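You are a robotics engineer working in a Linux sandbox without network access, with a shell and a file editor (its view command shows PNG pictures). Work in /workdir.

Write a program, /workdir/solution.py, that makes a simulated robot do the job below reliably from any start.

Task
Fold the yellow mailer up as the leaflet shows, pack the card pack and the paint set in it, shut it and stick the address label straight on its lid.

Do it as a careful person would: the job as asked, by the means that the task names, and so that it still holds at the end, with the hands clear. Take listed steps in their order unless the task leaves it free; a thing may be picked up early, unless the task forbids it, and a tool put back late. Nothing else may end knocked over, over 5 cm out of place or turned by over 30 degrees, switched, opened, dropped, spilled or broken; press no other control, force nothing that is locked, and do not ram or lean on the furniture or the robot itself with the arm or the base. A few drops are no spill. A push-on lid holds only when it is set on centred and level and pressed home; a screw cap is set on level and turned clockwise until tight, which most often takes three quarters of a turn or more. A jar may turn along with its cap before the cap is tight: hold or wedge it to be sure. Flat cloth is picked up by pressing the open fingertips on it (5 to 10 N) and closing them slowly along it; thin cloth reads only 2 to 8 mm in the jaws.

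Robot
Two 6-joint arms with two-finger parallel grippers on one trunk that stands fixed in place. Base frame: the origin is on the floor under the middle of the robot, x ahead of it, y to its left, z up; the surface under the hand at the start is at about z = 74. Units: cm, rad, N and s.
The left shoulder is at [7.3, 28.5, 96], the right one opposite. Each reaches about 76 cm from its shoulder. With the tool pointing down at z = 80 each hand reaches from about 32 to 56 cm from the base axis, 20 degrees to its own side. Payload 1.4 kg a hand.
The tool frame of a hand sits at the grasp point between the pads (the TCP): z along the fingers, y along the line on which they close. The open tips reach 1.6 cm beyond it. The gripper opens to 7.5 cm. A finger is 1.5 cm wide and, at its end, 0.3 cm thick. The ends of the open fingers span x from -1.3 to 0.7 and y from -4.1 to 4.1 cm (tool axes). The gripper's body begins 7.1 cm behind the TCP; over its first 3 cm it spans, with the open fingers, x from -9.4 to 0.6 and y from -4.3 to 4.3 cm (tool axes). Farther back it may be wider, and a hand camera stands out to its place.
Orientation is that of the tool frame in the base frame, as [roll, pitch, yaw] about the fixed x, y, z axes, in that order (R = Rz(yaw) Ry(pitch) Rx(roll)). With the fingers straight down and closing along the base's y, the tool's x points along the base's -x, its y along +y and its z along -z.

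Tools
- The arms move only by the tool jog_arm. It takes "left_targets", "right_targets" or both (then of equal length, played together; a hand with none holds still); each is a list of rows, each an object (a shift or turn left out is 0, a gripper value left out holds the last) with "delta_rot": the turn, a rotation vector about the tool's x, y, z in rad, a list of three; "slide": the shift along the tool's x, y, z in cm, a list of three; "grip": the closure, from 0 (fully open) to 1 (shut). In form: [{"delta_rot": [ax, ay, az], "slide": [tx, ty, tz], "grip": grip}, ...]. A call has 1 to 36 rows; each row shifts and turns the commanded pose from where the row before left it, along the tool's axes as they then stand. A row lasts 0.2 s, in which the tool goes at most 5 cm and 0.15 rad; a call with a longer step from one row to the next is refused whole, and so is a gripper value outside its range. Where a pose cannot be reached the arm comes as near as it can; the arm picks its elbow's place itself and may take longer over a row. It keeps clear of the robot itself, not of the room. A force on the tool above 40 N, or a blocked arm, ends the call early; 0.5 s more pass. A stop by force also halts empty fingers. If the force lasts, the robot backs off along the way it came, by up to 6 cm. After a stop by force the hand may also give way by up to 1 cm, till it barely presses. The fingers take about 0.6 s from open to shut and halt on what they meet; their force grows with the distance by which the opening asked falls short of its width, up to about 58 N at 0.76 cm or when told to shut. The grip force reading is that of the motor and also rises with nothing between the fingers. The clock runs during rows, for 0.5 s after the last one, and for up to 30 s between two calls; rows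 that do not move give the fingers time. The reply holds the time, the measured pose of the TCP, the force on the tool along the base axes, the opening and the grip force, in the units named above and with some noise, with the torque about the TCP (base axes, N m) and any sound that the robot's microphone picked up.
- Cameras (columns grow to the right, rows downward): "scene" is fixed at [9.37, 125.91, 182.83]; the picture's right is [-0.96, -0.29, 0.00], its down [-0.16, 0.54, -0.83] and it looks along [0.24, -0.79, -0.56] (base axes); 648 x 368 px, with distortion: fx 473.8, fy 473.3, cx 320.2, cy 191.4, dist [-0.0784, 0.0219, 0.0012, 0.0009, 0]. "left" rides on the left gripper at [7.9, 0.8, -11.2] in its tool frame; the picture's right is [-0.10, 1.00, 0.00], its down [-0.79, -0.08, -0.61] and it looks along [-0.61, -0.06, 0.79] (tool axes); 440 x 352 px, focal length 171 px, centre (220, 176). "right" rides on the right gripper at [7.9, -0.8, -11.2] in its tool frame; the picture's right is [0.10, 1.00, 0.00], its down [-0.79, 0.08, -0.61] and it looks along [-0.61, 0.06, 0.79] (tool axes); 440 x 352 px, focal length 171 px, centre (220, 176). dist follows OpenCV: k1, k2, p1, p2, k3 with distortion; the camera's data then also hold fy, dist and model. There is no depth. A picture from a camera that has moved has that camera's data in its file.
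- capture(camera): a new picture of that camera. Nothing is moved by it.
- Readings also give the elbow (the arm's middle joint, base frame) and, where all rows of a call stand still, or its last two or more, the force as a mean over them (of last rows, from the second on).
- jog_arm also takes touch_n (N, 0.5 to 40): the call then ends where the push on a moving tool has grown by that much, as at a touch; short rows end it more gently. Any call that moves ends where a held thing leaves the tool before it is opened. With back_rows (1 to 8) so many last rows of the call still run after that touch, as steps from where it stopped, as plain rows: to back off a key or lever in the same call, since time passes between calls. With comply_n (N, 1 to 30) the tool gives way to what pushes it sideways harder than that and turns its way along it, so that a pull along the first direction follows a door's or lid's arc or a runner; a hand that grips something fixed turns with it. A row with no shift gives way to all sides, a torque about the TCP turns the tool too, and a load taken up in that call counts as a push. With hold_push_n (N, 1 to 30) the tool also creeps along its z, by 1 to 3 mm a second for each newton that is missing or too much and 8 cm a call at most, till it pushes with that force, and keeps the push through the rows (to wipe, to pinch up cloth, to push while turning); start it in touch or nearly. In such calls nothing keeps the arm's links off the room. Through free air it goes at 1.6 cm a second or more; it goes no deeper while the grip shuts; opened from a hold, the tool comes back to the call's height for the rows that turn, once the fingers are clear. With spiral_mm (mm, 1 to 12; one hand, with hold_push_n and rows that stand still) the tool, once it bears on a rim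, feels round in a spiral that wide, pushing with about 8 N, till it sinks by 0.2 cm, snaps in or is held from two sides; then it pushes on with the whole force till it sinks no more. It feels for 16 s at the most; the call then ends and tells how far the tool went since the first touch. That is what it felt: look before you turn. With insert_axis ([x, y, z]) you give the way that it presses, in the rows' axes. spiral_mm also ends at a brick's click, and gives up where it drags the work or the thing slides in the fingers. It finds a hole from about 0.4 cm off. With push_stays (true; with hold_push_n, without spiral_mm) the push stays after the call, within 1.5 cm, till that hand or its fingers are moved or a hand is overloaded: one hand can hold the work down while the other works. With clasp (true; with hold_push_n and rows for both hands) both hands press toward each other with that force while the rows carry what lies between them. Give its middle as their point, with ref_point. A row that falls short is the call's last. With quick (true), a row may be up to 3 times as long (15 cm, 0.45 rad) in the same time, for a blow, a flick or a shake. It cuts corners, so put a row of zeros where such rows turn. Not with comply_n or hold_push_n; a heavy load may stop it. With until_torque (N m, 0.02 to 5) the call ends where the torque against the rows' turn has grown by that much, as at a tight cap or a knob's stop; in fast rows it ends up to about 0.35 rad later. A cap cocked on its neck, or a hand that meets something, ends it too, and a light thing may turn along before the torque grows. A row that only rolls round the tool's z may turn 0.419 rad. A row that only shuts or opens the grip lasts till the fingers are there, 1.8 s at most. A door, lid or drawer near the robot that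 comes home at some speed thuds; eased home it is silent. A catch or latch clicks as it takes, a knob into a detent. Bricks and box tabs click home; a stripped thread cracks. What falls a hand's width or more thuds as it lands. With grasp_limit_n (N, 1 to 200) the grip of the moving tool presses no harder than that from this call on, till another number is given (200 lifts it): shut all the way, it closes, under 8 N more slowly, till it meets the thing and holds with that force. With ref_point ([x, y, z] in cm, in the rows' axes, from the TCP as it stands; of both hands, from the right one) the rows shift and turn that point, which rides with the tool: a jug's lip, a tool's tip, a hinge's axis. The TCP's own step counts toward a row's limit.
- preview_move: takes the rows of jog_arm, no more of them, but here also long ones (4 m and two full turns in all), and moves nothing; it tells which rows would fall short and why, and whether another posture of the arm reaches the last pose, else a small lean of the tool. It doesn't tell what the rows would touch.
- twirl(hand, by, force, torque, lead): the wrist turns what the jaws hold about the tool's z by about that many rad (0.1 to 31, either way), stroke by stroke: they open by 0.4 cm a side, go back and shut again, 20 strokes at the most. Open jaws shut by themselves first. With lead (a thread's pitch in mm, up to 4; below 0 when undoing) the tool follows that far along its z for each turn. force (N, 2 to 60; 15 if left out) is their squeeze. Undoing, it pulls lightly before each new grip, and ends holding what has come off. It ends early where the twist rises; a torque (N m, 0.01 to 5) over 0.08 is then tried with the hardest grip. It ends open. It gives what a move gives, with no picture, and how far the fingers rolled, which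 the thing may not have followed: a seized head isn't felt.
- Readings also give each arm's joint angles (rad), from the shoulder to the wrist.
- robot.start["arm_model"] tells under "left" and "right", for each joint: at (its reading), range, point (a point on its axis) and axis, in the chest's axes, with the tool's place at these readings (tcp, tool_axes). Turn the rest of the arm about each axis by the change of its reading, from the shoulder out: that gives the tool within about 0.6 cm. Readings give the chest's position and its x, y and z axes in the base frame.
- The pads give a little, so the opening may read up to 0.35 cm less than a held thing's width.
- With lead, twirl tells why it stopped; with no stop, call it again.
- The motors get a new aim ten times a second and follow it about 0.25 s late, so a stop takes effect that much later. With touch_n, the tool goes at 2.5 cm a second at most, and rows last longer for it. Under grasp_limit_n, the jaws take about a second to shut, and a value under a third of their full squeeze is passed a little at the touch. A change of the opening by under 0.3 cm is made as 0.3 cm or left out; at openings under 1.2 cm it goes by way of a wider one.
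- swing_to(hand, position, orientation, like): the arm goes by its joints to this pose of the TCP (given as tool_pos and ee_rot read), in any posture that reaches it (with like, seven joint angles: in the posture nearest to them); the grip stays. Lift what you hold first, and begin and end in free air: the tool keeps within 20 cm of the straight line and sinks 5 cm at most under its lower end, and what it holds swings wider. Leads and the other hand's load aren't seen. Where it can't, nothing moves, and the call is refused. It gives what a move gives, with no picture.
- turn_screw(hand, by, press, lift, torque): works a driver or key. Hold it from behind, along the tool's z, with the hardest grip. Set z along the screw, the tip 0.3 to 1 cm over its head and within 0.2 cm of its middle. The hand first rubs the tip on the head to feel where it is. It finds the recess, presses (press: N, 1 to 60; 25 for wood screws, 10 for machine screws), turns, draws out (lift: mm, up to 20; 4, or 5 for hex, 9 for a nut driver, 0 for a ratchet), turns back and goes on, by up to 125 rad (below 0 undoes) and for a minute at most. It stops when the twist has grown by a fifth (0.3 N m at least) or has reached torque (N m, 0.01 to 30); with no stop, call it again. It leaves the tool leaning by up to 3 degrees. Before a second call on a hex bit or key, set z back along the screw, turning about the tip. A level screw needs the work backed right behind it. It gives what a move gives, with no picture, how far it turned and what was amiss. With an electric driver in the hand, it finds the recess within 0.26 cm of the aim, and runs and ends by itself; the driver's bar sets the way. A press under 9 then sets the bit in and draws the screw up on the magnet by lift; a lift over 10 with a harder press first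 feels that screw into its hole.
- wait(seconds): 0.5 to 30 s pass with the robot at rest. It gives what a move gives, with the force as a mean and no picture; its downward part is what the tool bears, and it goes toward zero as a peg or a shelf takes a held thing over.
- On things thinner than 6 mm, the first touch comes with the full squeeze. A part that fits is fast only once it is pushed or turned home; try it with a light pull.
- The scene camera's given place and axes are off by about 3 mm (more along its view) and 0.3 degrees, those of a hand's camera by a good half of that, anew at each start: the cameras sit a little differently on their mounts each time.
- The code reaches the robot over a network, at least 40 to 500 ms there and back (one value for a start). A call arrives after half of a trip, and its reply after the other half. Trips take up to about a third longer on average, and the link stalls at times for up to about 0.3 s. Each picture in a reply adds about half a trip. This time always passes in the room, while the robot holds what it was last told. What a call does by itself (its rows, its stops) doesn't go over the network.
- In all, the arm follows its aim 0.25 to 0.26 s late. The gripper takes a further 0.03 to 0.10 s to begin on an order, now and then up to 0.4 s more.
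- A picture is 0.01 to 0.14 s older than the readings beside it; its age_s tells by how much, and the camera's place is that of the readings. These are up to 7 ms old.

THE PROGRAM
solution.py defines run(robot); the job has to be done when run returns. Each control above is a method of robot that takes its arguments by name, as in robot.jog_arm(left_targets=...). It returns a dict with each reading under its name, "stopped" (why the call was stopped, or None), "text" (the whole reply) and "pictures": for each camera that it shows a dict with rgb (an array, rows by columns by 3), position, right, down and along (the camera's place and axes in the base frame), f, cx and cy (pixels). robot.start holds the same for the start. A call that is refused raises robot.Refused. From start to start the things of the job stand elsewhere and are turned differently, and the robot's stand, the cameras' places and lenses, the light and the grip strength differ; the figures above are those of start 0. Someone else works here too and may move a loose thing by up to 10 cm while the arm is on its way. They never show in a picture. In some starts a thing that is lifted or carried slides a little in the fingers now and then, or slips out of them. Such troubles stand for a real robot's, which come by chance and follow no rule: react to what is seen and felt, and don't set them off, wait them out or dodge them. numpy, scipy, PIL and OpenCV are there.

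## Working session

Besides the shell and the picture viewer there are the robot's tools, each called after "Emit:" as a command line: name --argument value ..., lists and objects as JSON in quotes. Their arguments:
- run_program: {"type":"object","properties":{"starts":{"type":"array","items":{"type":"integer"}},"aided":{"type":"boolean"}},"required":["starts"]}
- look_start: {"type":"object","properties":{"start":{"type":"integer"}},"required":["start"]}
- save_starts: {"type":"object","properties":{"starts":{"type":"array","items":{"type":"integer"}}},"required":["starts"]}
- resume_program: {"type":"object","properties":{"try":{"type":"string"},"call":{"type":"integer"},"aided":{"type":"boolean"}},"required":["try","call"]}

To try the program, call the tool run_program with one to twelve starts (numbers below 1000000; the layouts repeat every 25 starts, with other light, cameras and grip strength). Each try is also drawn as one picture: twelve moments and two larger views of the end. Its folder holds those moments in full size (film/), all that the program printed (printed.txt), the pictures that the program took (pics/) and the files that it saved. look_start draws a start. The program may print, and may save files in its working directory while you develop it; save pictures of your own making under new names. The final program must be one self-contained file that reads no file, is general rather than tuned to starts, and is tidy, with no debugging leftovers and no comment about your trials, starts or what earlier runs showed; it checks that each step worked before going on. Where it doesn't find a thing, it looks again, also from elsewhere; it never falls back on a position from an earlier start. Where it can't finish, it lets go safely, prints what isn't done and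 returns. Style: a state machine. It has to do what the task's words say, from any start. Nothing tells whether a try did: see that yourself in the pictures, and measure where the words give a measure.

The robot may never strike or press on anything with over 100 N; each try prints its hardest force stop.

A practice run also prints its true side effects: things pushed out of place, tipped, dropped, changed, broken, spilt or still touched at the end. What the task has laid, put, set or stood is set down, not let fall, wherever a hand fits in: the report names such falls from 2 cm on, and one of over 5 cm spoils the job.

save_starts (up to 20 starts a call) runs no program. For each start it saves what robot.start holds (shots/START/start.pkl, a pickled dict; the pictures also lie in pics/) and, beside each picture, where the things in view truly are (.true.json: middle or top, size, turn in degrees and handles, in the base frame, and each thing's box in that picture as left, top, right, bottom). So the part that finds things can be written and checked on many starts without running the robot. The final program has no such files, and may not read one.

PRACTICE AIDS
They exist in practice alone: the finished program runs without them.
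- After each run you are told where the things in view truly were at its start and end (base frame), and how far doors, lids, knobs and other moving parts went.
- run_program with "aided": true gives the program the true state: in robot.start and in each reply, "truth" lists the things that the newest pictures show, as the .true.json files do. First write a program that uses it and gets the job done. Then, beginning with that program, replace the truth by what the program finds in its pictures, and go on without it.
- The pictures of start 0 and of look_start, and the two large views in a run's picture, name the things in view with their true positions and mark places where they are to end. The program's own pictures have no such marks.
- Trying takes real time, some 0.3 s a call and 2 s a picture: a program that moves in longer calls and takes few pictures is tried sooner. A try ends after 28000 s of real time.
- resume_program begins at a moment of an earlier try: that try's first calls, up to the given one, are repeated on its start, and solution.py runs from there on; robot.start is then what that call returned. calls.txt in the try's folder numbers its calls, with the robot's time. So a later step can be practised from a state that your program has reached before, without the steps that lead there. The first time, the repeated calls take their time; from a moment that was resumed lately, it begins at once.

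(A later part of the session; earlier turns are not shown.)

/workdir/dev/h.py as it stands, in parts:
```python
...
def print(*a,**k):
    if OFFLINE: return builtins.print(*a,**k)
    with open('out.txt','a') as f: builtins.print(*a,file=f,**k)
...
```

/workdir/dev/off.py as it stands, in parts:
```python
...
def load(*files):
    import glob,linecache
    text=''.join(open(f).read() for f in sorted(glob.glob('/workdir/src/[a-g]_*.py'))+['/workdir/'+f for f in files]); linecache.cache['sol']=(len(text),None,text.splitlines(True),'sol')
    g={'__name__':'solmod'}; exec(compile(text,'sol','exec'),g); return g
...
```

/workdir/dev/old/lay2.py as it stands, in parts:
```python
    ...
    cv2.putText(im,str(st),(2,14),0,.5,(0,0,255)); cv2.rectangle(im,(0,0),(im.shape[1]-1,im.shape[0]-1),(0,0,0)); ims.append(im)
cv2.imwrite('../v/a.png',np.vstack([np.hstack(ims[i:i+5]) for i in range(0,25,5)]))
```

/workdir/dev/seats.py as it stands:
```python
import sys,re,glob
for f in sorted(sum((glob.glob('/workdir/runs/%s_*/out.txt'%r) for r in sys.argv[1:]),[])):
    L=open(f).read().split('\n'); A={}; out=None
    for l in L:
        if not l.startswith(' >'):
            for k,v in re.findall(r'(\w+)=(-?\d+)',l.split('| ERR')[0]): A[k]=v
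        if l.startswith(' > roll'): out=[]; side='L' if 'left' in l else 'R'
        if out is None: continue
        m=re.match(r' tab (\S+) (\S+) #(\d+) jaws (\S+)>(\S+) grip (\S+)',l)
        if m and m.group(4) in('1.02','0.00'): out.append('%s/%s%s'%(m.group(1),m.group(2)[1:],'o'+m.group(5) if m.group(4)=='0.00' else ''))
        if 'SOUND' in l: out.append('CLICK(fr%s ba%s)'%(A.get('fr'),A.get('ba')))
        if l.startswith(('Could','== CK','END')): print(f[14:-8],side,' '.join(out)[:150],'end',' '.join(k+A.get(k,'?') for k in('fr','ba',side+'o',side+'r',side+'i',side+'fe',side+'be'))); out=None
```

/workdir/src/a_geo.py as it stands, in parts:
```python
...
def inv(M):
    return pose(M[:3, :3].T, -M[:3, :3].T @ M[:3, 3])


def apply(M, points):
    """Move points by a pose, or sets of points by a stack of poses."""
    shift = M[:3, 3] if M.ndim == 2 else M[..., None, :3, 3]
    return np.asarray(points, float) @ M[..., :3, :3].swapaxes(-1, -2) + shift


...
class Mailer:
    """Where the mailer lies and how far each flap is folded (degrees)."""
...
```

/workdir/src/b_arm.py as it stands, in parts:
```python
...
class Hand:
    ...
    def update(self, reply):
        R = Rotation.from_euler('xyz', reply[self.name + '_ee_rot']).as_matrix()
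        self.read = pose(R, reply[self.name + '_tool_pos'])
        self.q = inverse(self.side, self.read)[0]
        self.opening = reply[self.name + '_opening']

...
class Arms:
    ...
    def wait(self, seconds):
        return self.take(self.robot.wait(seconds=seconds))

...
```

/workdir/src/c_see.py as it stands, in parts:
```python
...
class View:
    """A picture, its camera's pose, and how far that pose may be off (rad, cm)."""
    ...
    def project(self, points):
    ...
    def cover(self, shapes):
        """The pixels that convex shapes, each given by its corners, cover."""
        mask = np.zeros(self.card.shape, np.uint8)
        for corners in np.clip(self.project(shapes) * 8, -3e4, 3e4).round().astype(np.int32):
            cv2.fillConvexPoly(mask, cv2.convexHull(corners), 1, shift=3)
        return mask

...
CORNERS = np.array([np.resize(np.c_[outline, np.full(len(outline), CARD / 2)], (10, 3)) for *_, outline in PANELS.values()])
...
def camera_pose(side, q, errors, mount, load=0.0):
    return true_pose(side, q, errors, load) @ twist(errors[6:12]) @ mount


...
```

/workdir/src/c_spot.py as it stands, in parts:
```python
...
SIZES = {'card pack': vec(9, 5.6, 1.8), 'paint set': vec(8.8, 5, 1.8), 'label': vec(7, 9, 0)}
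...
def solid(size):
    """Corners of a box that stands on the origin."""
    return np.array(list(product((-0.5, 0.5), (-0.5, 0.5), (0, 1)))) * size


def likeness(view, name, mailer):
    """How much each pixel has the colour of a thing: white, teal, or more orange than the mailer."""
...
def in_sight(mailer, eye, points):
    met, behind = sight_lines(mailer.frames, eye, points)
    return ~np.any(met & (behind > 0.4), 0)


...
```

```bash
cd /workdir; grep -n "CK\|Could not\|END\|EFFORTS\|NOTICE\|best \[" runs/072_start68/out.txt | tail -48 | cut -c1-220
```

```text
273:== CK 307 raise the first side wall t=510 Lfe=84 Ri=68 fr=69 Rfe=-11 Li=71 Rbe=70 Lbe=89
286:== CK 321 raise the back wall t=528 Lfe=84 Ri=68 fr=69 Lo=47 Rfe=-11 Lr=-2 Li=17 Rbe=70 Lbe=89
339:== CK 379 roll the first side wall over t=614 Lfe=84 Ri=67 fr=86 Lo=47 Rfe=-11 Li=17 Rbe=69 ba=92 Lbe=89
398:== CK 443 make room to fold the second side t=689 Lfe=90 Ri=67 fr=88 Lo=90 Rfe=-11 Lr=79 Li=102 Rbe=62 ba=90 Lbe=90
399: EFFORTS 35 -9 -85: 1.7
400:== CK 443 fold the second ears in t=689 Lfe=90 Ri=67 fr=88 Lo=90 Rfe=-11 Lr=79 Li=102 Rbe=62 ba=90 Lbe=90
422:== CK 467 raise the second side wall t=733 Lfe=90 Ri=67 fr=90 Lo=90 Rfe=87 Lr=77 Li=103 Rbe=94 ba=88 Lbe=90 li=-2
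435:== CK 481 roll the second side wall over t=756 Lfe=90 Ri=21 fr=90 Ro=44 Lo=90 Rfe=87 Lr=76 Li=104 Rbe=94 ba=88 Lbe=90
483:== CK 534 make room to pack t=816 Lfe=90 Ri=100 Rr=79 fr=90 Ro=90 Lo=90 Rfe=90 Lr=75 Li=104 Rbe=90 ba=89 Lbe=90
484: EFFORTS 36 -9 -84: 12.6 | 40 -2 -90: 12.6 | 39 -5 -90: 12.6 | 38 -2 -90: 12.6 | 40 -1 -100: 12.6
485:== CK 534 pack the card pack t=816 Lfe=90 Ri=100 Rr=79 fr=90 Ro=90 Lo=90 Rfe=90 Lr=75 Li=104 Rbe=90 ba=89 Lbe=90
486: NOTICE #534 card pack False true 27.1 -51.7 5 z75.1 off None in box frame 41.93 -13.09 89.6°
489: NOTICE #537 card pack True true 27.1 -51.7 5 z75.1 off -0.04 0.14 -179.8° dz0.0 in box frame 42.03 -12.77 90.0°
493: NOTICE #540 card pack True true 27.1 -51.7 5 z75.1 off 0.36 0.36 -179.8° dz0.0 in box frame 42.14 -12.41 90.5°
511:== CK 560 pack the paint set t=850 Lfe=90 Ri=100 Rr=79 fr=90 Ro=90 Lo=90 Rfe=90 Lr=75 Li=104 Rbe=90 ba=89 Lbe=90
512: NOTICE #560 paint set False true 26.8 -41.8 -3 z75.1 off None in box frame 32.02 -12.37 81.5°
514: NOTICE #562 paint set True true 26.8 -41.8 -3 z75.1 off 0.15 -0.72 0.2° dz-1.1 in box frame 32.05 -12.30 81.6°
515:  best [ 5.  -0.5  1.9  1.3] right (xy -0.3 -0.3 yaw 180 tilt 12, xy -1.0 -0.3 yaw 173 tilt 31) trunk/cam:-0.5 paint set/body:7.1
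516:Could not pack the paint set: no room to take the paint set.
521:== CK 567 make room to pack t=864 Lfe=90 Ri=100 Rr=79 fr=90 Ro=90 Lo=90 Rfe=90 Lr=75 Li=104 Rbe=90 ba=89 Lbe=90
522: EFFORTS 36 -8 -84: x1 | 40 -2 -90: x1 | 39 -5 -90: x1 | 38 -2 -90: x1 | 40 -1 -100: x1 | 40 -3 -80: x1 | 39 -4 -100: x1 | 41 -5 -90: x1 | 38 -1 -100: x1 | 38 -3 -80: x1 | 39 -8 -90: x1 | 39 -6 -80: x1 | 41 -4 -100: 
523:== CK 567 pack the paint set t=864 Lfe=90 Ri=100 Rr=79 fr=90 Ro=90 Lo=90 Rfe=90 Lr=75 Li=104 Rbe=90 ba=89 Lbe=90
524: NOTICE #567 paint set False true 26.8 -41.8 -3 z75.1 off None in box frame 32.02 -12.37 81.5°
526: NOTICE #569 paint set True true 26.8 -41.8 -3 z75.1 off 0.57 -0.20 1.7° dz-1.1 in box frame 32.05 -12.31 81.6°
527:  best [ 5.1 -0.2  0.9  0.9] right (xy -0.3 -0.3 yaw 180 tilt 12, xy -1.0 -0.3 yaw 173 tilt 31) trunk/cam:-0.2 paint set/body:7.1
528:Could not pack the paint set: no room to take the paint set.
533:== CK 574 make room to pack t=874 Lfe=90 Ri=100 Rr=79 fr=90 Ro=90 Lo=90 Rfe=90 Lr=75 Li=104 Rbe=90 ba=89 Lbe=90
534: EFFORTS 36 -8 -84: x1 | 40 -2 -90: x1 | 39 -5 -90: x1 | 38 -2 -90: x1 | 40 -1 -100: x1 | 40 -3 -80: x1 | 39 -4 -100: x1 | 41 -5 -90: x1 | 38 -1 -100: x1 | 38 -3 -80: x1 | 39 -8 -90: x1 | 39 -6 -80: x1 | 41 -4 -100: 
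535:== CK 574 pack the paint set t=874 Lfe=90 Ri=100 Rr=79 fr=90 Ro=90 Lo=90 Rfe=90 Lr=75 Li=104 Rbe=90 ba=89 Lbe=90
536: NOTICE #574 paint set False true 26.8 -41.8 -3 z75.1 off None in box frame 32.02 -12.37 81.5°
538: NOTICE #576 paint set True true 26.8 -41.8 -3 z75.1 off 0.02 -0.41 0.7° dz-1.1 in box frame 32.05 -12.31 81.6°
539:  best [ 5.  -0.6  1.   0.9] right (xy -0.3 -0.3 yaw 180 tilt 12, xy -1.0 -0.3 yaw 173 tilt 31) trunk/cam:-0.6 paint set/body:7.1
540:Could not pack the paint set: no room to take the paint set.
545:== CK 581 make room to pack t=887 Lfe=90 Ri=100 Rr=79 fr=90 Ro=90 Lo=90 Rfe=90 Lr=75 Li=104 Rbe=90 ba=89 Lbe=90
546: EFFORTS 36 -8 -84: x1 | 40 -2 -90: x1 | 39 -5 -90: x1 | 38 -2 -90: x1 | 40 -1 -100: x1 | 40 -3 -80: x1 | 39 -4 -100: x1 | 41 -5 -90: x1 | 38 -1 -100: x1 | 38 -3 -80: x1 | 39 -8 -90: x1 | 39 -6 -80: x1 | 41 -4 -100: 
547:== CK 581 pack the paint set t=887 Lfe=90 Ri=100 Rr=79 fr=90 Ro=90 Lo=90 Rfe=90 Lr=75 Li=104 Rbe=90 ba=89 Lbe=90
548: NOTICE #581 paint set False true 26.8 -41.8 -3 z75.1 off None in box frame 32.02 -12.37 81.5°
550: NOTICE #583 paint set True true 26.8 -41.8 -3 z75.1 off 0.31 -0.08 1.7° dz-1.1 in box frame 32.06 -12.28 81.7°
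551:  best [ 5.  -0.4  1.   0.9] right (xy -0.3 -0.3 yaw 180 tilt 12, xy -1.0 -0.3 yaw 173 tilt 31) trunk/cam:-0.4 paint set/body:7.1
552:Could not pack the paint set: no room to take the paint set.
557:== CK 588 make room to pack t=896 Lfe=90 Ri=100 Rr=79 fr=90 Ro=90 Lo=90 Rfe=90 Lr=75 Li=104 Rbe=90 ba=89 Lbe=90
558: EFFORTS 36 -8 -84: x1 | 40 -2 -90: x1 | 39 -5 -90: x1 | 38 -2 -90: x1 | 40 -1 -100: x1 | 40 -3 -80: x1 | 39 -4 -100: x1 | 41 -5 -90: x1 | 38 -1 -100: x1 | 38 -3 -80: x1 | 39 -8 -90: x1 | 39 -6 -80: x1 | 41 -4 -100: 
559:== CK 588 pack the paint set t=896 Lfe=90 Ri=100 Rr=79 fr=90 Ro=90 Lo=90 Rfe=90 Lr=75 Li=104 Rbe=90 ba=89 Lbe=90
560: NOTICE #588 paint set False true 26.8 -41.8 -3 z75.1 off None in box frame 32.02 -12.37 81.5°
562: NOTICE #590 paint set True true 26.8 -41.8 -3 z75.1 off 0.33 -0.52 1.2° dz-1.1 in box frame 32.05 -12.30 81.6°
563:  best [ 5.1 -0.4  1.   0.9] right (xy -0.3 -0.3 yaw 180 tilt 12, xy -1.0 -0.3 yaw 173 tilt 31) trunk/cam:-0.4 paint set/body:7.1
564:Could not pack the paint set: no room to take the paint set.
565:END pack the paint set t=900
```

```bash
cd /workdir; for r in runs/07[0-2]_start* runs/06[6-9]_start*; do grep -H "== CK.*\(fold the tuck\|right wing\|left wing\|shut the lid\)" $r/out.txt 2>/dev/null| sed -E 's/runs.//; s/.out.txt:== CK//' | awk '{s=$1" "$2" "$4" "$5; for(i=6;i<=NF;i++) if($i ~ /^(li|tu|Rw|Lw|ba)=/) s=s" "$i; print s}'; done | head -90
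```

```text
070_start0 584 the right ba=90
070_start0 607 the left Rw=96 ba=89
070_start0 622 the tuck Rw=96 ba=89 Lw=96
070_start0 636 the lid Rw=96 tu=66 ba=91 Lw=96
070_start0 663 the lid Rw=96 li=50 tu=88 ba=91 Lw=96
070_start0 688 the lid Rw=95 li=66 tu=104 ba=90 Lw=96
070_start11 693 the right ba=89
070_start11 707 the left Rw=95 ba=89
070_start11 722 the tuck Rw=95 ba=89 Lw=95
070_start11 736 the lid Rw=95 ba=90 Lw=95 tu=53
070_start15 612 the right ba=89
070_start15 626 the left ba=89 Rw=96
070_start15 641 the tuck ba=89 Rw=96 Lw=95
070_start15 656 the lid ba=90 Rw=96 Lw=95 tu=56
070_start2 873 the right ba=89
070_start2 888 the left ba=89 Rw=95 li=-2
070_start2 903 the tuck ba=89 Rw=95 Lw=95
070_start2 918 the lid ba=90 Rw=95 Lw=95 tu=56
070_start2 944 the lid ba=91 Rw=95 Lw=95 li=62 tu=105
071_start4 1265 the right ba=90
071_start4 1283 the right ba=90
071_start4 1298 the left Rw=95 ba=89
071_start4 1321 the tuck Rw=95 ba=89 Lw=89
071_start4 1336 the lid Rw=95 ba=91 Lw=89 tu=55
071_start7 673 the right ba=89
071_start7 688 the left ba=89 Rw=94
071_start7 703 the tuck ba=89 Lw=87 Rw=94
071_start7 717 the lid ba=91 Lw=87 tu=56 Rw=94
072_start14 542 the right ba=89
072_start14 557 the left ba=89 Rw=92
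072_start14 572 the tuck ba=88 Rw=92 Lw=95
072_start14 589 the lid ba=91 Rw=92 Lw=95 tu=55
072_start55 618 the right ba=89
072_start55 633 the left ba=89 Rw=96
072_start55 648 the tuck ba=89 Rw=96 Lw=92
072_start55 666 the tuck ba=89 Rw=96 Lw=92
072_start55 685 the tuck ba=89 Rw=96 Lw=92
072_start55 699 the lid ba=91 Rw=96 Lw=92 li=9 tu=56
072_start59 644 the right ba=89
072_start59 658 the left Rw=95 ba=89
072_start59 673 the tuck Rw=95 ba=89 Lw=91
072_start59 688 the lid Rw=95 ba=91 li=28 Lw=91 tu=18
072_start60 733 the right ba=90
072_start60 756 the left ba=89 Rw=95
072_start60 771 the tuck ba=89 Lw=95 Rw=95
072_start60 788 the lid ba=90 li=5 Lw=94 Rw=95 tu=57
072_start66 671 the right ba=89
072_start66 686 the left Rw=96 ba=89
072_start66 703 the left Rw=96 ba=89
072_start66 717 the tuck Rw=96 ba=89 Lw=96 li=-2
072_start66 734 the lid Rw=96 ba=91 Lw=96 li=29 tu=15
072_start66 744 the lid Rw=96 ba=91 Lw=96 li=29 tu=15
072_start67 689 the right ba=89
072_start67 703 the left ba=89 Rw=95
072_start67 718 the tuck ba=88 Lw=93 Rw=95
072_start67 773 the tuck ba=91 Lw=93 Rw=95 li=27 tu=11
072_start67 796 the tuck ba=91 Lw=93 Rw=94 li=35 tu=11
072_start67 796 the lid ba=91 Lw=93 Rw=94 li=35 tu=11
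```

```bash
cd /workdir; grep -n "CK\|Could not\|END\|NOTICE\|best \[" runs/072_start70/out.txt | tail -22 | cut -c1-200; grep -n "LOOK" runs/072_start66/out.txt | tail -4 | cut -c1-200
```

```text
654:Could not pack the paint set: the paint set is not to be seen.
659:== CK 717 make room to pack t=1305 Ri=93 Rr=86 Ro=90 Rfe=90 Rbe=90 fr=89 ba=89 Lfe=90 Lo=90 Lbe=90 Lr=74 Li=106
661:== CK 717 pack the paint set t=1305 Ri=93 Rr=86 Ro=90 Rfe=90 Rbe=90 fr=89 ba=89 Lfe=90 Lo=90 Lbe=90 Lr=74 Li=106
662: NOTICE #717 paint set False true 39.6 -1.0 -11 z74.3 off None in box frame -3.28 0.56 90.5°
664: NOTICE #719 paint set False true 39.6 -1.0 -11 z74.3 off None in box frame -3.28 0.53 91.0°
667: NOTICE #722 paint set False true 39.6 -1.0 -11 z74.3 off None in box frame -3.28 0.56 90.5°
669: NOTICE #724 paint set False true 39.6 -1.0 -11 z74.3 off None in box frame -3.28 0.56 90.5°
672: NOTICE #727 paint set False true 39.6 -1.0 -11 z74.3 off 0.82 0.96 -0.6° dz0.0 in box frame -3.28 0.56 90.5°
674: NOTICE #729 paint set False true 39.6 -1.0 -11 z74.3 off None in box frame -3.28 0.54 90.8°
676: NOTICE #731 paint set False true 39.6 -1.0 -11 z74.3 off None in box frame -3.28 0.54 90.8°
679:Could not pack the paint set: the paint set is not to be seen.
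684:== CK 739 make room to pack t=1351 Ri=93 Rr=86 Ro=90 Rfe=90 Rbe=90 fr=89 ba=89 Lfe=90 Lo=90 Lbe=90 Lr=74 Li=106
686:== CK 739 pack the paint set t=1351 Ri=93 Rr=86 Ro=90 Rfe=90 Rbe=90 fr=89 ba=89 Lfe=90 Lo=90 Lbe=90 Lr=74 Li=106
687: NOTICE #739 paint set False true 39.6 -1.0 -11 z74.3 off None in box frame -3.28 0.56 90.5°
689: NOTICE #741 paint set False true 39.6 -1.0 -11 z74.3 off None in box frame -3.28 0.54 90.8°
691: NOTICE #743 paint set False true 39.6 -1.0 -11 z74.3 off 1.70 2.92 -0.6° dz0.0 in box frame -3.28 0.54 90.8°
694: NOTICE #746 paint set False true 39.6 -1.0 -11 z74.3 off 1.68 3.05 2.9° dz0.0 in box frame -3.28 0.54 90.7°
697: NOTICE #749 paint set False true 39.6 -1.0 -11 z74.3 off None in box frame -3.28 0.54 90.8°
700: NOTICE #752 paint set False true 39.6 -1.0 -11 z74.3 off None in box frame -3.28 0.54 90.8°
703: NOTICE #755 paint set False true 39.6 -1.0 -11 z74.3 off None in box frame -3.28 0.56 90.5°
706:Could not pack the paint set: the paint set is not to be seen.
711:END stopped t=1402
737: LOOK #773 1355s cpu1.8 fit 0.05 0.06 off 0.10 -0.41 -1.0° | li=53 tu=13 Rw=96 Lw=96 | ERR li 90>90(53) tu 90>85(13) ?tu12 ?Lw9 
742: LOOK #777 1366s cpu0.2 fit 0.49 off -0.10 0.06 -0.1° |  | ERR  
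753: LOOK #789 1385s cpu0.1 fit 0.17 off 0.26 -0.12 -0.0° |  | ERR  
764: LOOK #800 1406s cpu0.3 fit 0.04 -0.57 off -0.07 -0.11 -0.7° |  | ERR  
```

```bash
cd /workdir; cat dev/seat; python3 dev/seats.py 072 | cut -c1-230 | head -50
```

```text
#!/bin/bash
# seat run nth : log of the nth roll, short
awk -v N=$2 '/^ > roll a side/{n++} n==N{print; if(/^Could|^== CK|^END/)exit}' /workdir/runs/$1/out.txt | sed -E 's/ F \[([-0-9]+) +([-0-9]+) +([-0-9]+) *\]/ F\1,\2,\3/; s/ lag[0-9./]+//; s/ [0-9]+s / /; s/ [0-9.]+° F/ F/; s/ t0//; s/\|box/b/' | cut -c1-135
072_start14 L 8.70/.33 CLICK(fr84 ba88) end fr88 ba88 Lo90 Lr81 Li99 Lfe90 Lbe90
072_start14 R 8.69/.31 CLICK(fr90 ba88) end fr90 ba89 Ro90 Rr79 Ri100 Rfe90 Rbe90
072_start55 L 8.70/.32 8.70/.33o0.92 8.70/.33 8.70/.31o0.92 8.69/.36 CLICK(fr83 ba92) end fr83 ba90 Lo90 Lr80 Li101 Lfe90 Lbe90
072_start55 R 8.28/.32 8.71/.29o0.86 CLICK(fr90 ba88) end fr90 ba89 Ro90 Rr88 Ri91 Rfe90 Rbe90
072_start59 L 8.54/.44 8.71/.34o0.84 8.34/.41 8.70/.31o0.87 8.69/.32 CLICK(fr89 ba92) end fr89 ba91 Lo90 Lr82 Li99 Lfe-61 Lbe90
072_start59 R 8.56/.32 CLICK(fr89 ba88) end fr88 ba89 Ro90 Rr78 Ri101 Rfe90 Rbe90
072_start60 L 8.42/.47 8.69/.38o0.86 8.67/.34 8.70/.31o0.87 8.49/.32 8.70/.33o0.85 8.64/.32 8.70/.31o0.86 8.64/.36 CLICK(fr84 ba83) end fr88 ba90 Lo90 Lr79 Li101 Lfe90 Lbe90
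072_start60 R 8.65/.31 CLICK(fr91 ba89) end fr91 ba89 Ro90 Rr79 Ri100 Rfe90 Rbe90
072_start62 R 8.62/.40 8.70/.31o0.87 8.64/.32 8.70/.30o0.87 8.56/.32 8.71/.32o0.85 8.63/.34 CLICK(fr87 ba92) end fr88 ba90 Ro90 Rr82 Ri99 Rfe90 Rbe90
072_start62 L 8.66/.31 CLICK(fr90 ba89) end fr90 ba89 Lo90 Lr79 Li100 Lfe90 Lbe90
072_start63 L 8.62/.43 8.70/.36o0.93 8.70/.32 8.70/.31o0.89 8.47/.32 8.71/.32o0.89 nan/an 9.06/.72o0.00 nan/an 9.39/.07o0.00 nan/an 9.16/.10o0.00 end fr59 ba90 Lo35 Lr42 Li65 Lfe73 Lbe90
072_start66 L  end fr85 ba83 Lo47 Lr-2 Li18 Lfe91 Lbe93
072_start66 L 8.54/.44 8.70/.31o0.89 8.69/.31 CLICK(fr85 ba84) end fr88 ba91 Lo90 Lr80 Li101 Lfe90 Lbe90
072_start66 R 8.53/.32 8.69/.29o0.86 CLICK(fr88 ba86) end fr88 ba89 Ro90 Rr86 Ri93 Rfe90 Rbe90
072_start67 R 8.54/.41 8.71/.31o0.86 8.68/.32 8.71/.33o0.86 8.69/.31 CLICK(fr89 ba92) end fr88 ba90 Ro90 Rr80 Ri101 Rfe90 Rbe90
072_start67 L 8.40/.32 8.70/.25o0.86 CLICK(fr90 ba88) end fr90 ba89 Lo90 Lr87 Li92 Lfe90 Lbe90
072_start68 L 8.69/.40 8.71/.33o0.86 8.58/.32 CLICK(fr86 ba92) end fr88 ba90 Lo90 Lr79 Li102 Lfe90 Lbe90
072_start68 R 8.54/.32 8.71/.29o0.84 8.58/.32 CLICK(fr90 ba88) end fr90 ba89 Ro90 Rr79 Ri100 Rfe90 Rbe90
072_start70 L 8.49/.32 CLICK(fr87 ba84) end fr87 ba85 Lo90 Lr79 Li101 Lfe90 Lbe90
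072_start70 R 8.55/.32 8.70/.30o0.84 8.45/.32 8.70/.32o0.86 8.54/.32 8.70/.32o0.84 8.25/.32 8.71/.29o0.84 CLICK(fr91 ba87) end fr91 ba88 Ro90 Rr86 Ri93 Rfe90 Rbe90
```

```bash
cd /workdir; cat src/c_spot.py; cat dev/off.py | head -40; ls runs/072_start70/thing_*p.pkl | head -20
```

```text
# ---------------------------------------------------------------- finding the goods and the label

SIZES = {'card pack': vec(9, 5.6, 1.8), 'paint set': vec(8.8, 5, 1.8), 'label': vec(7, 9, 0)}
GRID = np.stack(np.meshgrid(np.arange(14.0, 90), np.arange(-62.0, 63), 0, indexing='ij'), -1)[:, :, 0]


def solid(size):
    """Corners of a box that stands on the origin."""
    return np.array(list(product((-0.5, 0.5), (-0.5, 0.5), (0, 1)))) * size


def likeness(view, name, mailer):
    """How much each pixel has the colour of a thing: white, teal, or more orange than the mailer."""
    hue, saturation, value = cv2.split(cv2.cvtColor(view.rgb / 255, cv2.COLOR_RGB2HSV))
    if name == 'label':
        return ramp(saturation, 0.24, 0.14) * ramp(value * (1 - saturation) / float(np.quantile(value, 0.98)), 0.52, 0.64)
    if name == 'paint set':
        return ramp(saturation, 0.3, 0.42) * ramp(np.abs(hue - 190), 19, 13) * ramp(value, 0.08, 0.14)
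    on_mailer = cv2.dilate(view.cover(apply(mailer.frames, CORNERS)), np.ones((7, 7))) > 0
    yellow = np.quantile(np.r_[hue[on_mailer & (view.card > 0.5)], 44], 0.35)
    top = np.where(on_mailer, yellow - 3, 50).astype(np.float32)
    return ramp(saturation, 0.42, 0.52) * ramp(hue, 12, 20) * ramp(top - hue, 0, 3) * ramp(value, 0.1, 0.2)


def without_holes(layer):
    outlines = cv2.findContours((layer > 0.5).astype(np.uint8), cv2.RETR_EXTERNAL, cv2.CHAIN_APPROX_SIMPLE)[0]
    filled = cv2.drawContours(np.zeros(layer.shape, np.uint8), outlines, -1, 1, cv2.FILLED)
    return np.maximum(layer, cv2.erode(cv2.morphologyEx(filled, cv2.MORPH_CLOSE, np.ones((5, 5))), np.ones((3, 3))))


def from_above(view, layer, z):
    """A layer of a picture, laid out on a level grid of centimetres."""
    return view.at(layer, view.project(GRID + z * Z))


def outline_step(view, layer, corners, offsets):
    """How much higher a layer is just inside a convex shape's outline than outside, and the outline's length."""
    hull = cv2.convexHull(view.project(corners).astype(np.float32))[:, 0]
    along = np.roll(hull, -1, 0) - hull
    lengths = np.linalg.norm(along, axis=1) + 1e-6
    points = hull + np.multiply.outer(np.arange(0.5, 12) / 12, along)
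    across = np.multiply.outer(offsets, along[:, ::-1] * (1, -1) / lengths[:, None])[:, None]
    pixels = np.stack([points - across, points + across])
    inside, beyond = view.at(layer, pixels)
    shown = np.all((pixels > 0) & (pixels < np.subtract(layer.shape[::-1], 1)), (0, -1))
    return np.mean((inside - beyond) * shown, (0, 1)) @ lengths, lengths.sum()


def spot(views, name, mailer, z, area):
    """A thing that lies at a height within an area of the grid: how much of its outline shows, and its pose."""
    size, layers = SIZES[name], [without_holes(likeness(view, name, mailer)) for view in views]

    def overlap(x):
        return sum(view.total(layer, [apply(flat_pose(*x, z), solid(size))]) for view, layer in zip(views, layers))

    def steps(x, offsets):
        corners = apply(flat_pose(*x, z), solid(size))
        return np.array([outline_step(view, layer, corners, offsets) for view, layer in zip(views, layers)]).T

    def sharpness(x):
        return steps(x, (0.7, 1.5, 3, 5))[0].sum()

    top = sum(from_above(view, layer, z + size[2]) for view, layer in zip(views, layers))
    peaks = (cv2.GaussianBlur(top, (0, 0), 2) - cv2.GaussianBlur(top, (0, 0), 5)) * area
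    peaks *= peaks == cv2.dilate(peaks, np.ones((7, 7)))
    found = [(0, None)]
    for xy in GRID.reshape(-1, 3)[np.argsort(-peaks, None)[:min(3, np.sum(peaks > 0.1))], :2]:
        starts = [climb(overlap, (*xy, yaw), (1, 1, 10), 2)[0] for yaw in (0, 60, 120)]
        x = climb(sharpness, max(starts, key=sharpness), (0.5, 0.5, 4), 4)[0]
        step, length = steps(x, (1, 2.5))
        found.append((np.max(step / (length + 20)), flat_pose(*x, z)))
    return max(found, key=lambda pair: pair[0])


def in_sight(mailer, eye, points):
    met, behind = sight_lines(mailer.frames, eye, points)
    return ~np.any(met & (behind > 0.4), 0)


def presence(views, name, mailer, M):
    """The share of a thing's top that has its colour where it is expected; None if that place is out of sight."""
    points = apply(M, np.array(list(product(*[np.linspace(-0.4, 0.4, 6)] * 2, [1]))) * SIZES[name])
    found = shown = 0
    for view in views:
        pixels, sight = view.project(points), view.camera[:3, 3] - M[:3, 3]
        weights = in_sight(mailer, view.camera[:3, 3], points) * view.at(view.unblocked, pixels)
        weights *= ramp(unit(sight)[2], 0.3, 0.5) * ramp(np.linalg.norm(sight), 50, 30)
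        if weights.any():
            found, shown = found + weights @ view.at(without_holes(likeness(view, name, mailer)), pixels), shown + weights.sum()
    return found / shown if shown > 0.3 * len(points) else None


def free_table(views):
    """Where the table's mat begins in front of the robot, and how far back its middle is bare."""
    mat = np.max([from_above(view, view.rgb[..., 1] / (view.rgb[..., 0] + 2) * view.clear, TABLE) for view in views], 0) > 1.09
    bare = mat | (np.max([from_above(view, view.card, TABLE) for view in views], 0) > 0.5)
    xs, ys = GRID[:, 0, 0], np.abs(GRID[0, :, 1])
    blocked = (bare[:, ys < 13].mean(1) < 0.8) & (xs > 58) | (xs == xs[-1])
    return xs[np.argmax(mat[:, ys < 32].mean(1) > 0.25)], xs[np.argmax(blocked)] - 1
import sys,os,pickle,json
os.environ['OPENBLAS_NUM_THREADS']='1'
def load(*files):
    import glob,linecache
    text=''.join(open(f).read() for f in sorted(glob.glob('/workdir/src/[a-g]_*.py'))+['/workdir/'+f for f in files]); linecache.cache['sol']=(len(text),None,text.splitlines(True),'sol')
    g={'__name__':'solmod'}; exec(compile(text,'sol','exec'),g); return g
class Refused(Exception): pass
class Fake:
    Refused=Refused
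    def __init__(s,g,st=1):
        s.g=g; s.start={k:v for k,v in pickle.load(open(f'/workdir/shots/{st}/start.pkl','rb')).items()}; s.r=dict(s.start); s.r['stopped']=None; s.r['text']=''; s.r.pop('truth',None); [d.update({h+k:[0,0,0] for h in('left','right') for k in('_wrist_force','_ft_torque')}) for d in(s.r,s.start)]
    def jog_arm(s,**k):
        g=s.g; Ro=g['Rotation']; r=s.r=dict(s.r); n=0
        for h in('left','right'):
            M=g['pose'](Ro.from_euler('xyz',r[h+'_ee_rot']).as_matrix(),r[h+'_tool_pos'])
            for row in k.get(h+'_targets',[]):
                M=M@g['twist'](row.get('delta_rot',[0]*3)+row.get('slide',[0]*3)); s.m=getattr(s,"thing",None) or .3; r[h+'_opening']=max(s.m,7.5*(1-row['grip'])); n=max(n,len(k[h+'_targets']))
            r[h+'_ee_rot']=Ro.from_matrix(M[:3,:3]).as_euler('xyz'); r[h+'_tool_pos']=M[:3,3]
        r['time']+=.2*n+.8; return r
    def wait(s,seconds): s.r['time']+=seconds; return s.r
def truth(s):
    T={}
    for c in ['scene','left','right']:
        for t in json.load(open(f'/workdir/shots/{s}/pics/000_{c}.true.json'))['things']: T[t['name']]=t
    return T
runs/072_start70/thing_0023_p.pkl
runs/072_start70/thing_0055_p.pkl
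runs/072_start70/thing_0650_p.pkl
runs/072_start70/thing_0652_p.pkl
runs/072_start70/thing_0655_p.pkl
runs/072_start70/thing_0671_p.pkl
runs/072_start70/thing_0673_p.pkl
runs/072_start70/thing_0675_p.pkl
runs/072_start70/thing_0678_p.pkl
runs/072_start70/thing_0681_p.pkl
runs/072_start70/thing_0684_p.pkl
runs/072_start70/thing_0687_p.pkl
runs/072_start70/thing_0695_p.pkl
runs/072_start70/thing_0697_p.pkl
runs/072_start70/thing_0699_p.pkl
runs/072_start70/thing_0702_p.pkl
runs/072_start70/thing_0705_p.pkl
runs/072_start70/thing_0707_p.pkl
runs/072_start70/thing_0710_p.pkl
runs/072_start70/thing_0717_p.pkl
```

```bash
cd /workdir/dev; cat > v70.py <<'E'
from off import *
g=load(); globals().update({k:v for k,v in g.items() if not k.startswith('__')})
rows=[]
for n in ['0671','0673','0675','0719']:
    d=pickle.load(open(f'../runs/072_start70/thing_{n}_p.pkl','rb')); m=Mailer(*d['mailer'])
    v=View(d['pics'][-1],d['cams'][-1]); im=d['pics'][-1]['rgb'].copy(); L=likeness(v,'paint set',m)
    for p in v.project(apply(d['true'],solid(SIZES['paint set']))): cv2.circle(im,tuple(int(x) for x in p),1,(255,0,0),-1)
    px=v.project(apply(d['true'],[(a,b,1.8) for a in(-3.5,0,3.5) for b in (-2,0,2)])).astype(int); hsv=cv2.cvtColor(v.rgb/255,cv2.COLOR_RGB2HSV)
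    print(n,[tuple(hsv[y,x].round(2)) for x,y in px[::2] if 0<=y<352 and 0<=x<440].__repr__().replace('np.float32',''))
    rows.append(np.vstack([im,np.dstack([(L*255).astype(np.uint8)]*3)]))
cv2.imwrite('../v/a.png',np.hstack(rows)[...,::-1])
E
python3 v70.py
```

```text
0671 [((40.66), (0.87), (0.42)), ((41.84), (0.89), (0.4)), ((20.26), (0.88), (0.86)), ((179.98), (0.43), (0.29)), ((178.82), (0.41), (0.29))]
0673 [((180.18), (0.34), (0.36)), ((179.57), (0.37), (0.27)), ((19.58), (0.85), (0.92)), ((177.85), (0.39), (0.32)), ((176.26), (0.37), (0.29))]
0675 [((180.07), (0.35), (0.37)), ((180.84), (0.41), (0.36)), ((18.92), (0.7), (0.82)), ((176.36), (0.35), (0.23)), ((176.33), (0.39), (0.29))]
0719 [((177.64), (0.34), (0.36)), ((176.33), (0.3), (0.29)), ((19.71), (0.84), (0.91)), ((177.34), (0.34), (0.33)), ((177.24), (0.36), (0.28))]
```

View /workdir/v/a.png

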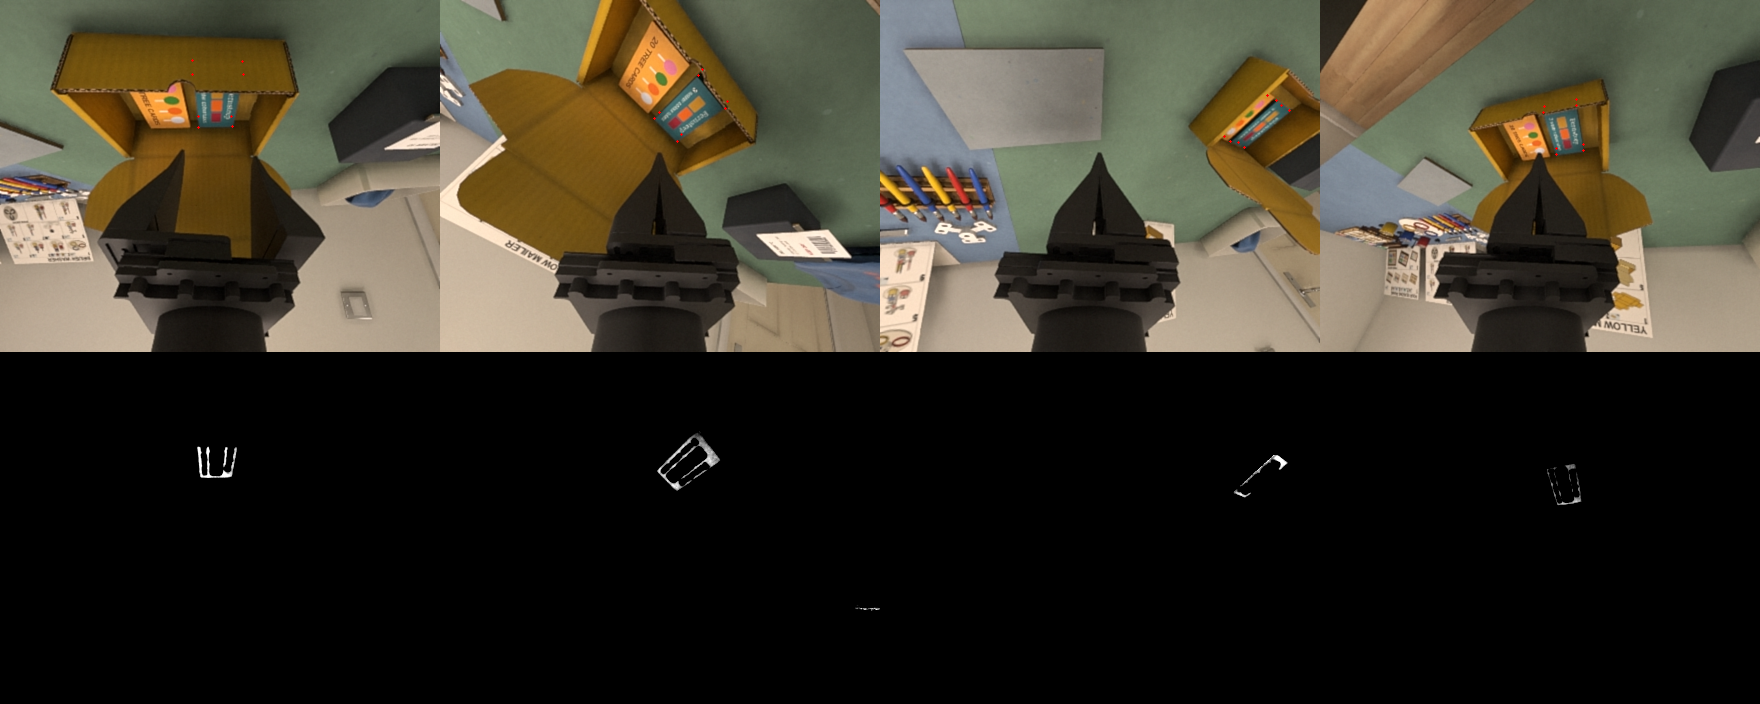

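```bash
cd /workdir/dev; cat > wb.py <<'E'
from off import *
import glob
g=load(); globals().update({k:v for k,v in g.items() if not k.startswith('__')})
def hsv(c): return cv2.cvtColor(np.float32(c).reshape(1,1,3)/255,cv2.COLOR_RGB2HSV)[0,0]
seen=set()
for r in sorted(glob.glob('../runs/07[0-2]_start*')):
    out={}
    for f in sorted(glob.glob(r+'/thing_*_p.pkl')):
        d=pickle.load(open(f,'rb')); m=Mailer(*d['mailer'])
        for pic,cam in zip(d['pics'],d['cams']):
            if 'dist' in pic: continue
            v=View(pic,cam); grey=np.median(v.rgb[300:345,180:260].reshape(-1,3),0)
            P=apply(d['true'],[(a,b,1.8) for a in np.linspace(-4,4,9) for b in np.linspace(-2.2,2.2,7)]); px=v.project(P).astype(int)
            ok=in_sight(m,cam[:3,3],P)&(px>0).all(1)&(px<(439,351)).all(1)&(apply(inv(cam),P)[:,2]>3)
            if ok.sum()<30 or np.linalg.norm(cam[:3,3]-P.mean(0))>40: continue
            c=v.rgb[px[ok,1],px[ok,0]]; c=c[(c[:,2]>1.2*c[:,0])]
            if len(c)<8: continue
            c=np.median(c,0); a=v.rgb.reshape(-1,3)[::7]; mat=a[(a[:,1]>1.1*a[:,0])&(a[:,1]>1.05*a[:,2])]
            mat=np.median(mat,0) if len(mat)>500 else np.full(3,np.nan)
            k=grey.mean()/grey
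            out.setdefault('box' if d['true'][2,3]<74.6 else 'brd',[]).append(np.r_[hsv(c)[:2],hsv(c*k)[:2],hsv(mat)[:2],hsv(mat*k)[:2],grey])
    for k,o in out.items():
        o=np.array(o); m=np.nanmedian(o,0); print(r[8:],k,len(o),'teal %.0f %.2f wb %.0f %.2f (min %.0f %.2f)| mat %.0f %.2f wb %.0f %.2f | grey %.0f %.0f %.0f'%(*m[:4],o[:,2].min(),o[:,3].min(),*m[4:]))
E
python3 wb.py 2>/dev/null | head -60
```

```text
070_start0 brd 3 teal 192 0.50 wb 195 0.52 (min 194 0.51)| mat 152 0.19 wb 160 0.19 | grey 31 31 30
070_start0 box 3 teal 191 0.40 wb 197 0.45 (min 194 0.42)| mat 149 0.21 wb 166 0.23 | grey 26 26 24
070_start1 brd 5 teal 191 0.44 wb 197 0.47 (min 196 0.41)| mat 141 0.19 wb 156 0.19 | grey 29 29 28
070_start1 box 10 teal 184 0.37 wb 189 0.40 (min 188 0.37)| mat 138 0.20 wb 149 0.18 | grey 36 36 34
070_start11 brd 3 teal 189 0.46 wb 196 0.53 (min 195 0.51)| mat 136 0.18 wb 159 0.21 | grey 32 31 26
070_start11 box 5 teal 191 0.46 wb 193 0.46 (min 192 0.46)| mat 148 0.20 wb 151 0.19 | grey 33 34 33
070_start15 brd 4 teal 191 0.50 wb 194 0.49 (min 191 0.44)| mat 148 0.23 wb 149 0.19 | grey 29 30 30
070_start15 box 5 teal 190 0.40 wb 195 0.42 (min 188 0.41)| mat 139 0.19 wb 153 0.20 | grey 35 35 33
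070_start2 brd 4 teal 195 0.51 wb 195 0.47 (min 190 0.45)| mat 159 0.22 wb 153 0.18 | grey 32 34 34
070_start2 box 7 teal 193 0.47 wb 194 0.45 (min 187 0.43)| mat 158 0.23 wb 153 0.19 | grey 27 29 29
070_start21 brd 3 teal 191 0.48 wb 190 0.46 (min 189 0.46)| mat 143 0.19 wb 143 0.19 | grey 29 29 28
070_start21 box 12 teal 193 0.45 wb 192 0.41 (min 189 0.38)| mat 154 0.22 wb 146 0.19 | grey 32 33 33
070_start6 brd 2 teal 192 0.45 wb 197 0.46 (min 197 0.46)| mat 146 0.20 wb 156 0.19 | grey 29 30 29
070_start8 brd 2 teal 195 0.50 wb 194 0.46 (min 194 0.46)| mat 161 0.23 wb 151 0.19 | grey 35 37 37
071_start10 brd 2 teal 188 0.40 wb 195 0.47 (min 194 0.46)| mat 124 0.16 wb 154 0.21 | grey 33 32 30
071_start14 brd 2 teal 195 0.51 wb 196 0.47 (min 196 0.42)| mat 160 0.23 wb 154 0.18 | grey 30 32 32
071_start4 brd 4 teal 188 0.45 wb 195 0.49 (min 194 0.45)| mat 138 0.19 wb 155 0.18 | grey 40 41 38
071_start7 brd 2 teal 197 0.57 wb 200 0.58 (min 194 0.54)| mat 162 0.22 wb 174 0.23 | grey 17 17 16
072_start14 brd 3 teal 194 0.54 wb 196 0.53 (min 195 0.45)| mat 160 0.23 wb 155 0.18 | grey 31 33 31
072_start53 brd 6 teal 187 0.40 wb 197 0.46 (min 197 0.41)| mat 127 0.17 wb 157 0.19 | grey 43 42 39
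072_start55 brd 2 teal 190 0.47 wb 208 0.59 (min 207 0.59)| mat 147 0.20 wb 202 0.30 | grey 31 31 24
072_start59 brd 4 teal 189 0.45 wb 194 0.47 (min 188 0.38)| mat 141 0.21 wb 151 0.20 | grey 29 30 30
072_start59 box 5 teal 186 0.44 wb 191 0.44 (min 190 0.43)| mat 145 0.21 wb 152 0.20 | grey 33 33 32
072_start60 brd 3 teal 193 0.53 wb 194 0.48 (min 193 0.46)| mat 162 0.24 wb 152 0.17 | grey 36 40 40
072_start62 brd 6 teal 191 0.44 wb 195 0.46 (min 186 0.38)| mat 144 0.19 wb 155 0.18 | grey 33 33 33
072_start62 box 5 teal 189 0.40 wb 195 0.41 (min 194 0.41)| mat 146 0.21 wb 156 0.19 | grey 31 32 30
072_start63 brd 2 teal 194 0.54 wb 195 0.50 (min 195 0.50)| mat 158 0.24 wb 148 0.17 | grey 21 23 23
072_start66 brd 3 teal 194 0.53 wb 196 0.51 (min 196 0.51)| mat 157 0.22 wb 154 0.19 | grey 27 28 27
072_start67 brd 10 teal 192 0.42 wb 198 0.46 (min 186 0.38)| mat 141 0.19 wb 158 0.19 | grey 27 28 26
072_start67 box 5 teal 191 0.44 wb 194 0.42 (min 193 0.40)| mat 148 0.21 wb 146 0.18 | grey 37 38 38
072_start68 brd 7 teal 187 0.42 wb 196 0.48 (min 194 0.42)| mat 130 0.18 wb 157 0.19 | grey 27 27 25
072_start69 brd 2 teal 193 0.49 wb 195 0.48 (min 194 0.47)| mat 153 0.22 wb 152 0.19 | grey 26 27 27
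072_start70 brd 4 teal 181 0.37 wb 198 0.54 (min 194 0.50)| mat 93 0.20 wb 165 0.22 | grey 35 30 25
072_start70 box 35 teal 177 0.36 wb 196 0.49 (min 187 0.38)| mat 93 0.20 wb 157 0.20 | grey 36 34 29
```

```bash
cd /workdir/dev; cat > wb2.py <<'E'
from off import *
import glob
g=load(); globals().update({k:v for k,v in g.items() if not k.startswith('__')})
for r in sorted(glob.glob('../runs/07[12]_start*')):
    fs=sorted(glob.glob(r+'/cal_*.pkl'))
    if not fs: continue
    d=pickle.load(open(fs[-1],'rb')); s=r[8:]
    for side in (1,-1):
        G=[];Mt=[]
        for sd,q,mount,pic in d['shots']:
            if sd!=side: continue
            rgb=pic['rgb'].astype(float); reg=rgb[275:350,175:265].reshape(-1,3); G.append(reg.mean(0))
            v=View(pic,camera_pose(sd,q,d['errors'][sd],mount)); m=Mailer(d['place'])
            ring=cv2.dilate(v.cover(apply(m.frames,CORNERS)),np.ones((25,25)))>0; ring&=(cv2.dilate(v.card,np.ones((7,7)))==0)&(v.clear>0)
            Mt.append(np.median(rgb[ring],0))
        G=np.array(G); Mt=np.array(Mt); a=G/G[:,1:2]; b=Mt/Mt[:,1:2]; A=np.median(a,0); B=np.median(b,0)
        s+=' | g%3.0f %.2f %.2f ±%.2f mat %.2f %.2f > %.2f %.2f'%(G[:,1].mean(),A[0],A[2],a[:,2].std(),B[0],B[2],B[0]/A[0],B[2]/A[2])
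    print(s)
E
python3 wb2.py 2>&1 | head -40
```

```text
071_start10 | g 34 0.99 0.96 ±0.02 mat 0.80 0.87 > 0.80 0.91 | g 29 1.06 0.92 ±0.03 mat 0.83 0.84 > 0.78 0.92
071_start14 | g 42 0.94 1.02 ±0.02 mat 0.78 0.93 > 0.82 0.91 | g 39 0.93 1.01 ±0.02 mat 0.76 0.93 > 0.82 0.91
071_start4 | g 41 1.06 0.91 ±0.03 mat 0.87 0.86 > 0.82 0.94 | g 45 0.99 0.94 ±0.05 mat 0.83 0.87 > 0.84 0.93
071_start7 | g 44 1.00 1.03 ±0.02 mat 0.83 0.94 > 0.83 0.91 | g 20 0.98 1.04 ±0.06 mat 0.80 0.93 > 0.82 0.90
072_start14 | g 42 0.94 1.02 ±0.02 mat 0.78 0.94 > 0.82 0.91 | g 39 0.93 1.01 ±0.02 mat 0.76 0.92 > 0.82 0.91
072_start53 | g 47 0.94 0.94 ±0.03 mat 0.79 0.87 > 0.83 0.92 | g 48 1.02 0.93 ±0.04 mat 0.83 0.85 > 0.82 0.92
072_start55 | g 40 0.99 0.98 ±0.02 mat 0.82 0.90 > 0.82 0.92 | g 38 0.99 0.96 ±0.03 mat 0.80 0.89 > 0.81 0.92
072_start59 | g 37 0.98 0.97 ±0.03 mat 0.79 0.88 > 0.81 0.91 | g 37 0.99 0.96 ±0.06 mat 0.80 0.87 > 0.81 0.90
072_start60 | g 41 0.95 0.98 ±0.02 mat 0.78 0.91 > 0.83 0.93 | g 40 0.92 1.01 ±0.02 mat 0.75 0.93 > 0.82 0.92
072_start62 | g 39 0.98 0.97 ±0.03 mat 0.82 0.89 > 0.83 0.92 | g 39 1.00 0.96 ±0.05 mat 0.81 0.89 > 0.82 0.92
072_start63 | g 37 0.97 1.02 ±0.04 mat 0.79 0.92 > 0.81 0.91 | g 26 0.93 1.01 ±0.06 mat 0.75 0.91 > 0.81 0.90
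072_start66 | g 37 0.93 1.02 ±0.02 mat 0.76 0.92 > 0.82 0.90 | g 33 0.96 1.00 ±0.05 mat 0.77 0.91 > 0.81 0.91
072_start67 | g 37 0.97 0.97 ±0.05 mat 0.79 0.89 > 0.81 0.91 | g 30 1.00 0.97 ±0.03 mat 0.81 0.88 > 0.81 0.91
072_start68 | g 33 0.98 0.88 ±0.03 mat 0.81 0.83 > 0.82 0.95 | g 31 1.01 0.93 ±0.03 mat 0.82 0.85 > 0.81 0.92
072_start69 | g 38 0.99 0.98 ±0.04 mat 0.81 0.89 > 0.81 0.91 | g 34 0.97 1.00 ±0.06 mat 0.78 0.91 > 0.81 0.91
072_start70 | g 38 1.03 0.92 ±0.03 mat 0.83 0.84 > 0.81 0.92 | g 34 1.13 0.85 ±0.03 mat 0.89 0.80 > 0.79 0.94
```

```bash
cd /workdir; cat > solution.py <<'E'
import time
def run(robot):
    print('begin', time.time())
    robot.wait(seconds=10)
    print('end', time.time())
E
```

```text
(no output)
```

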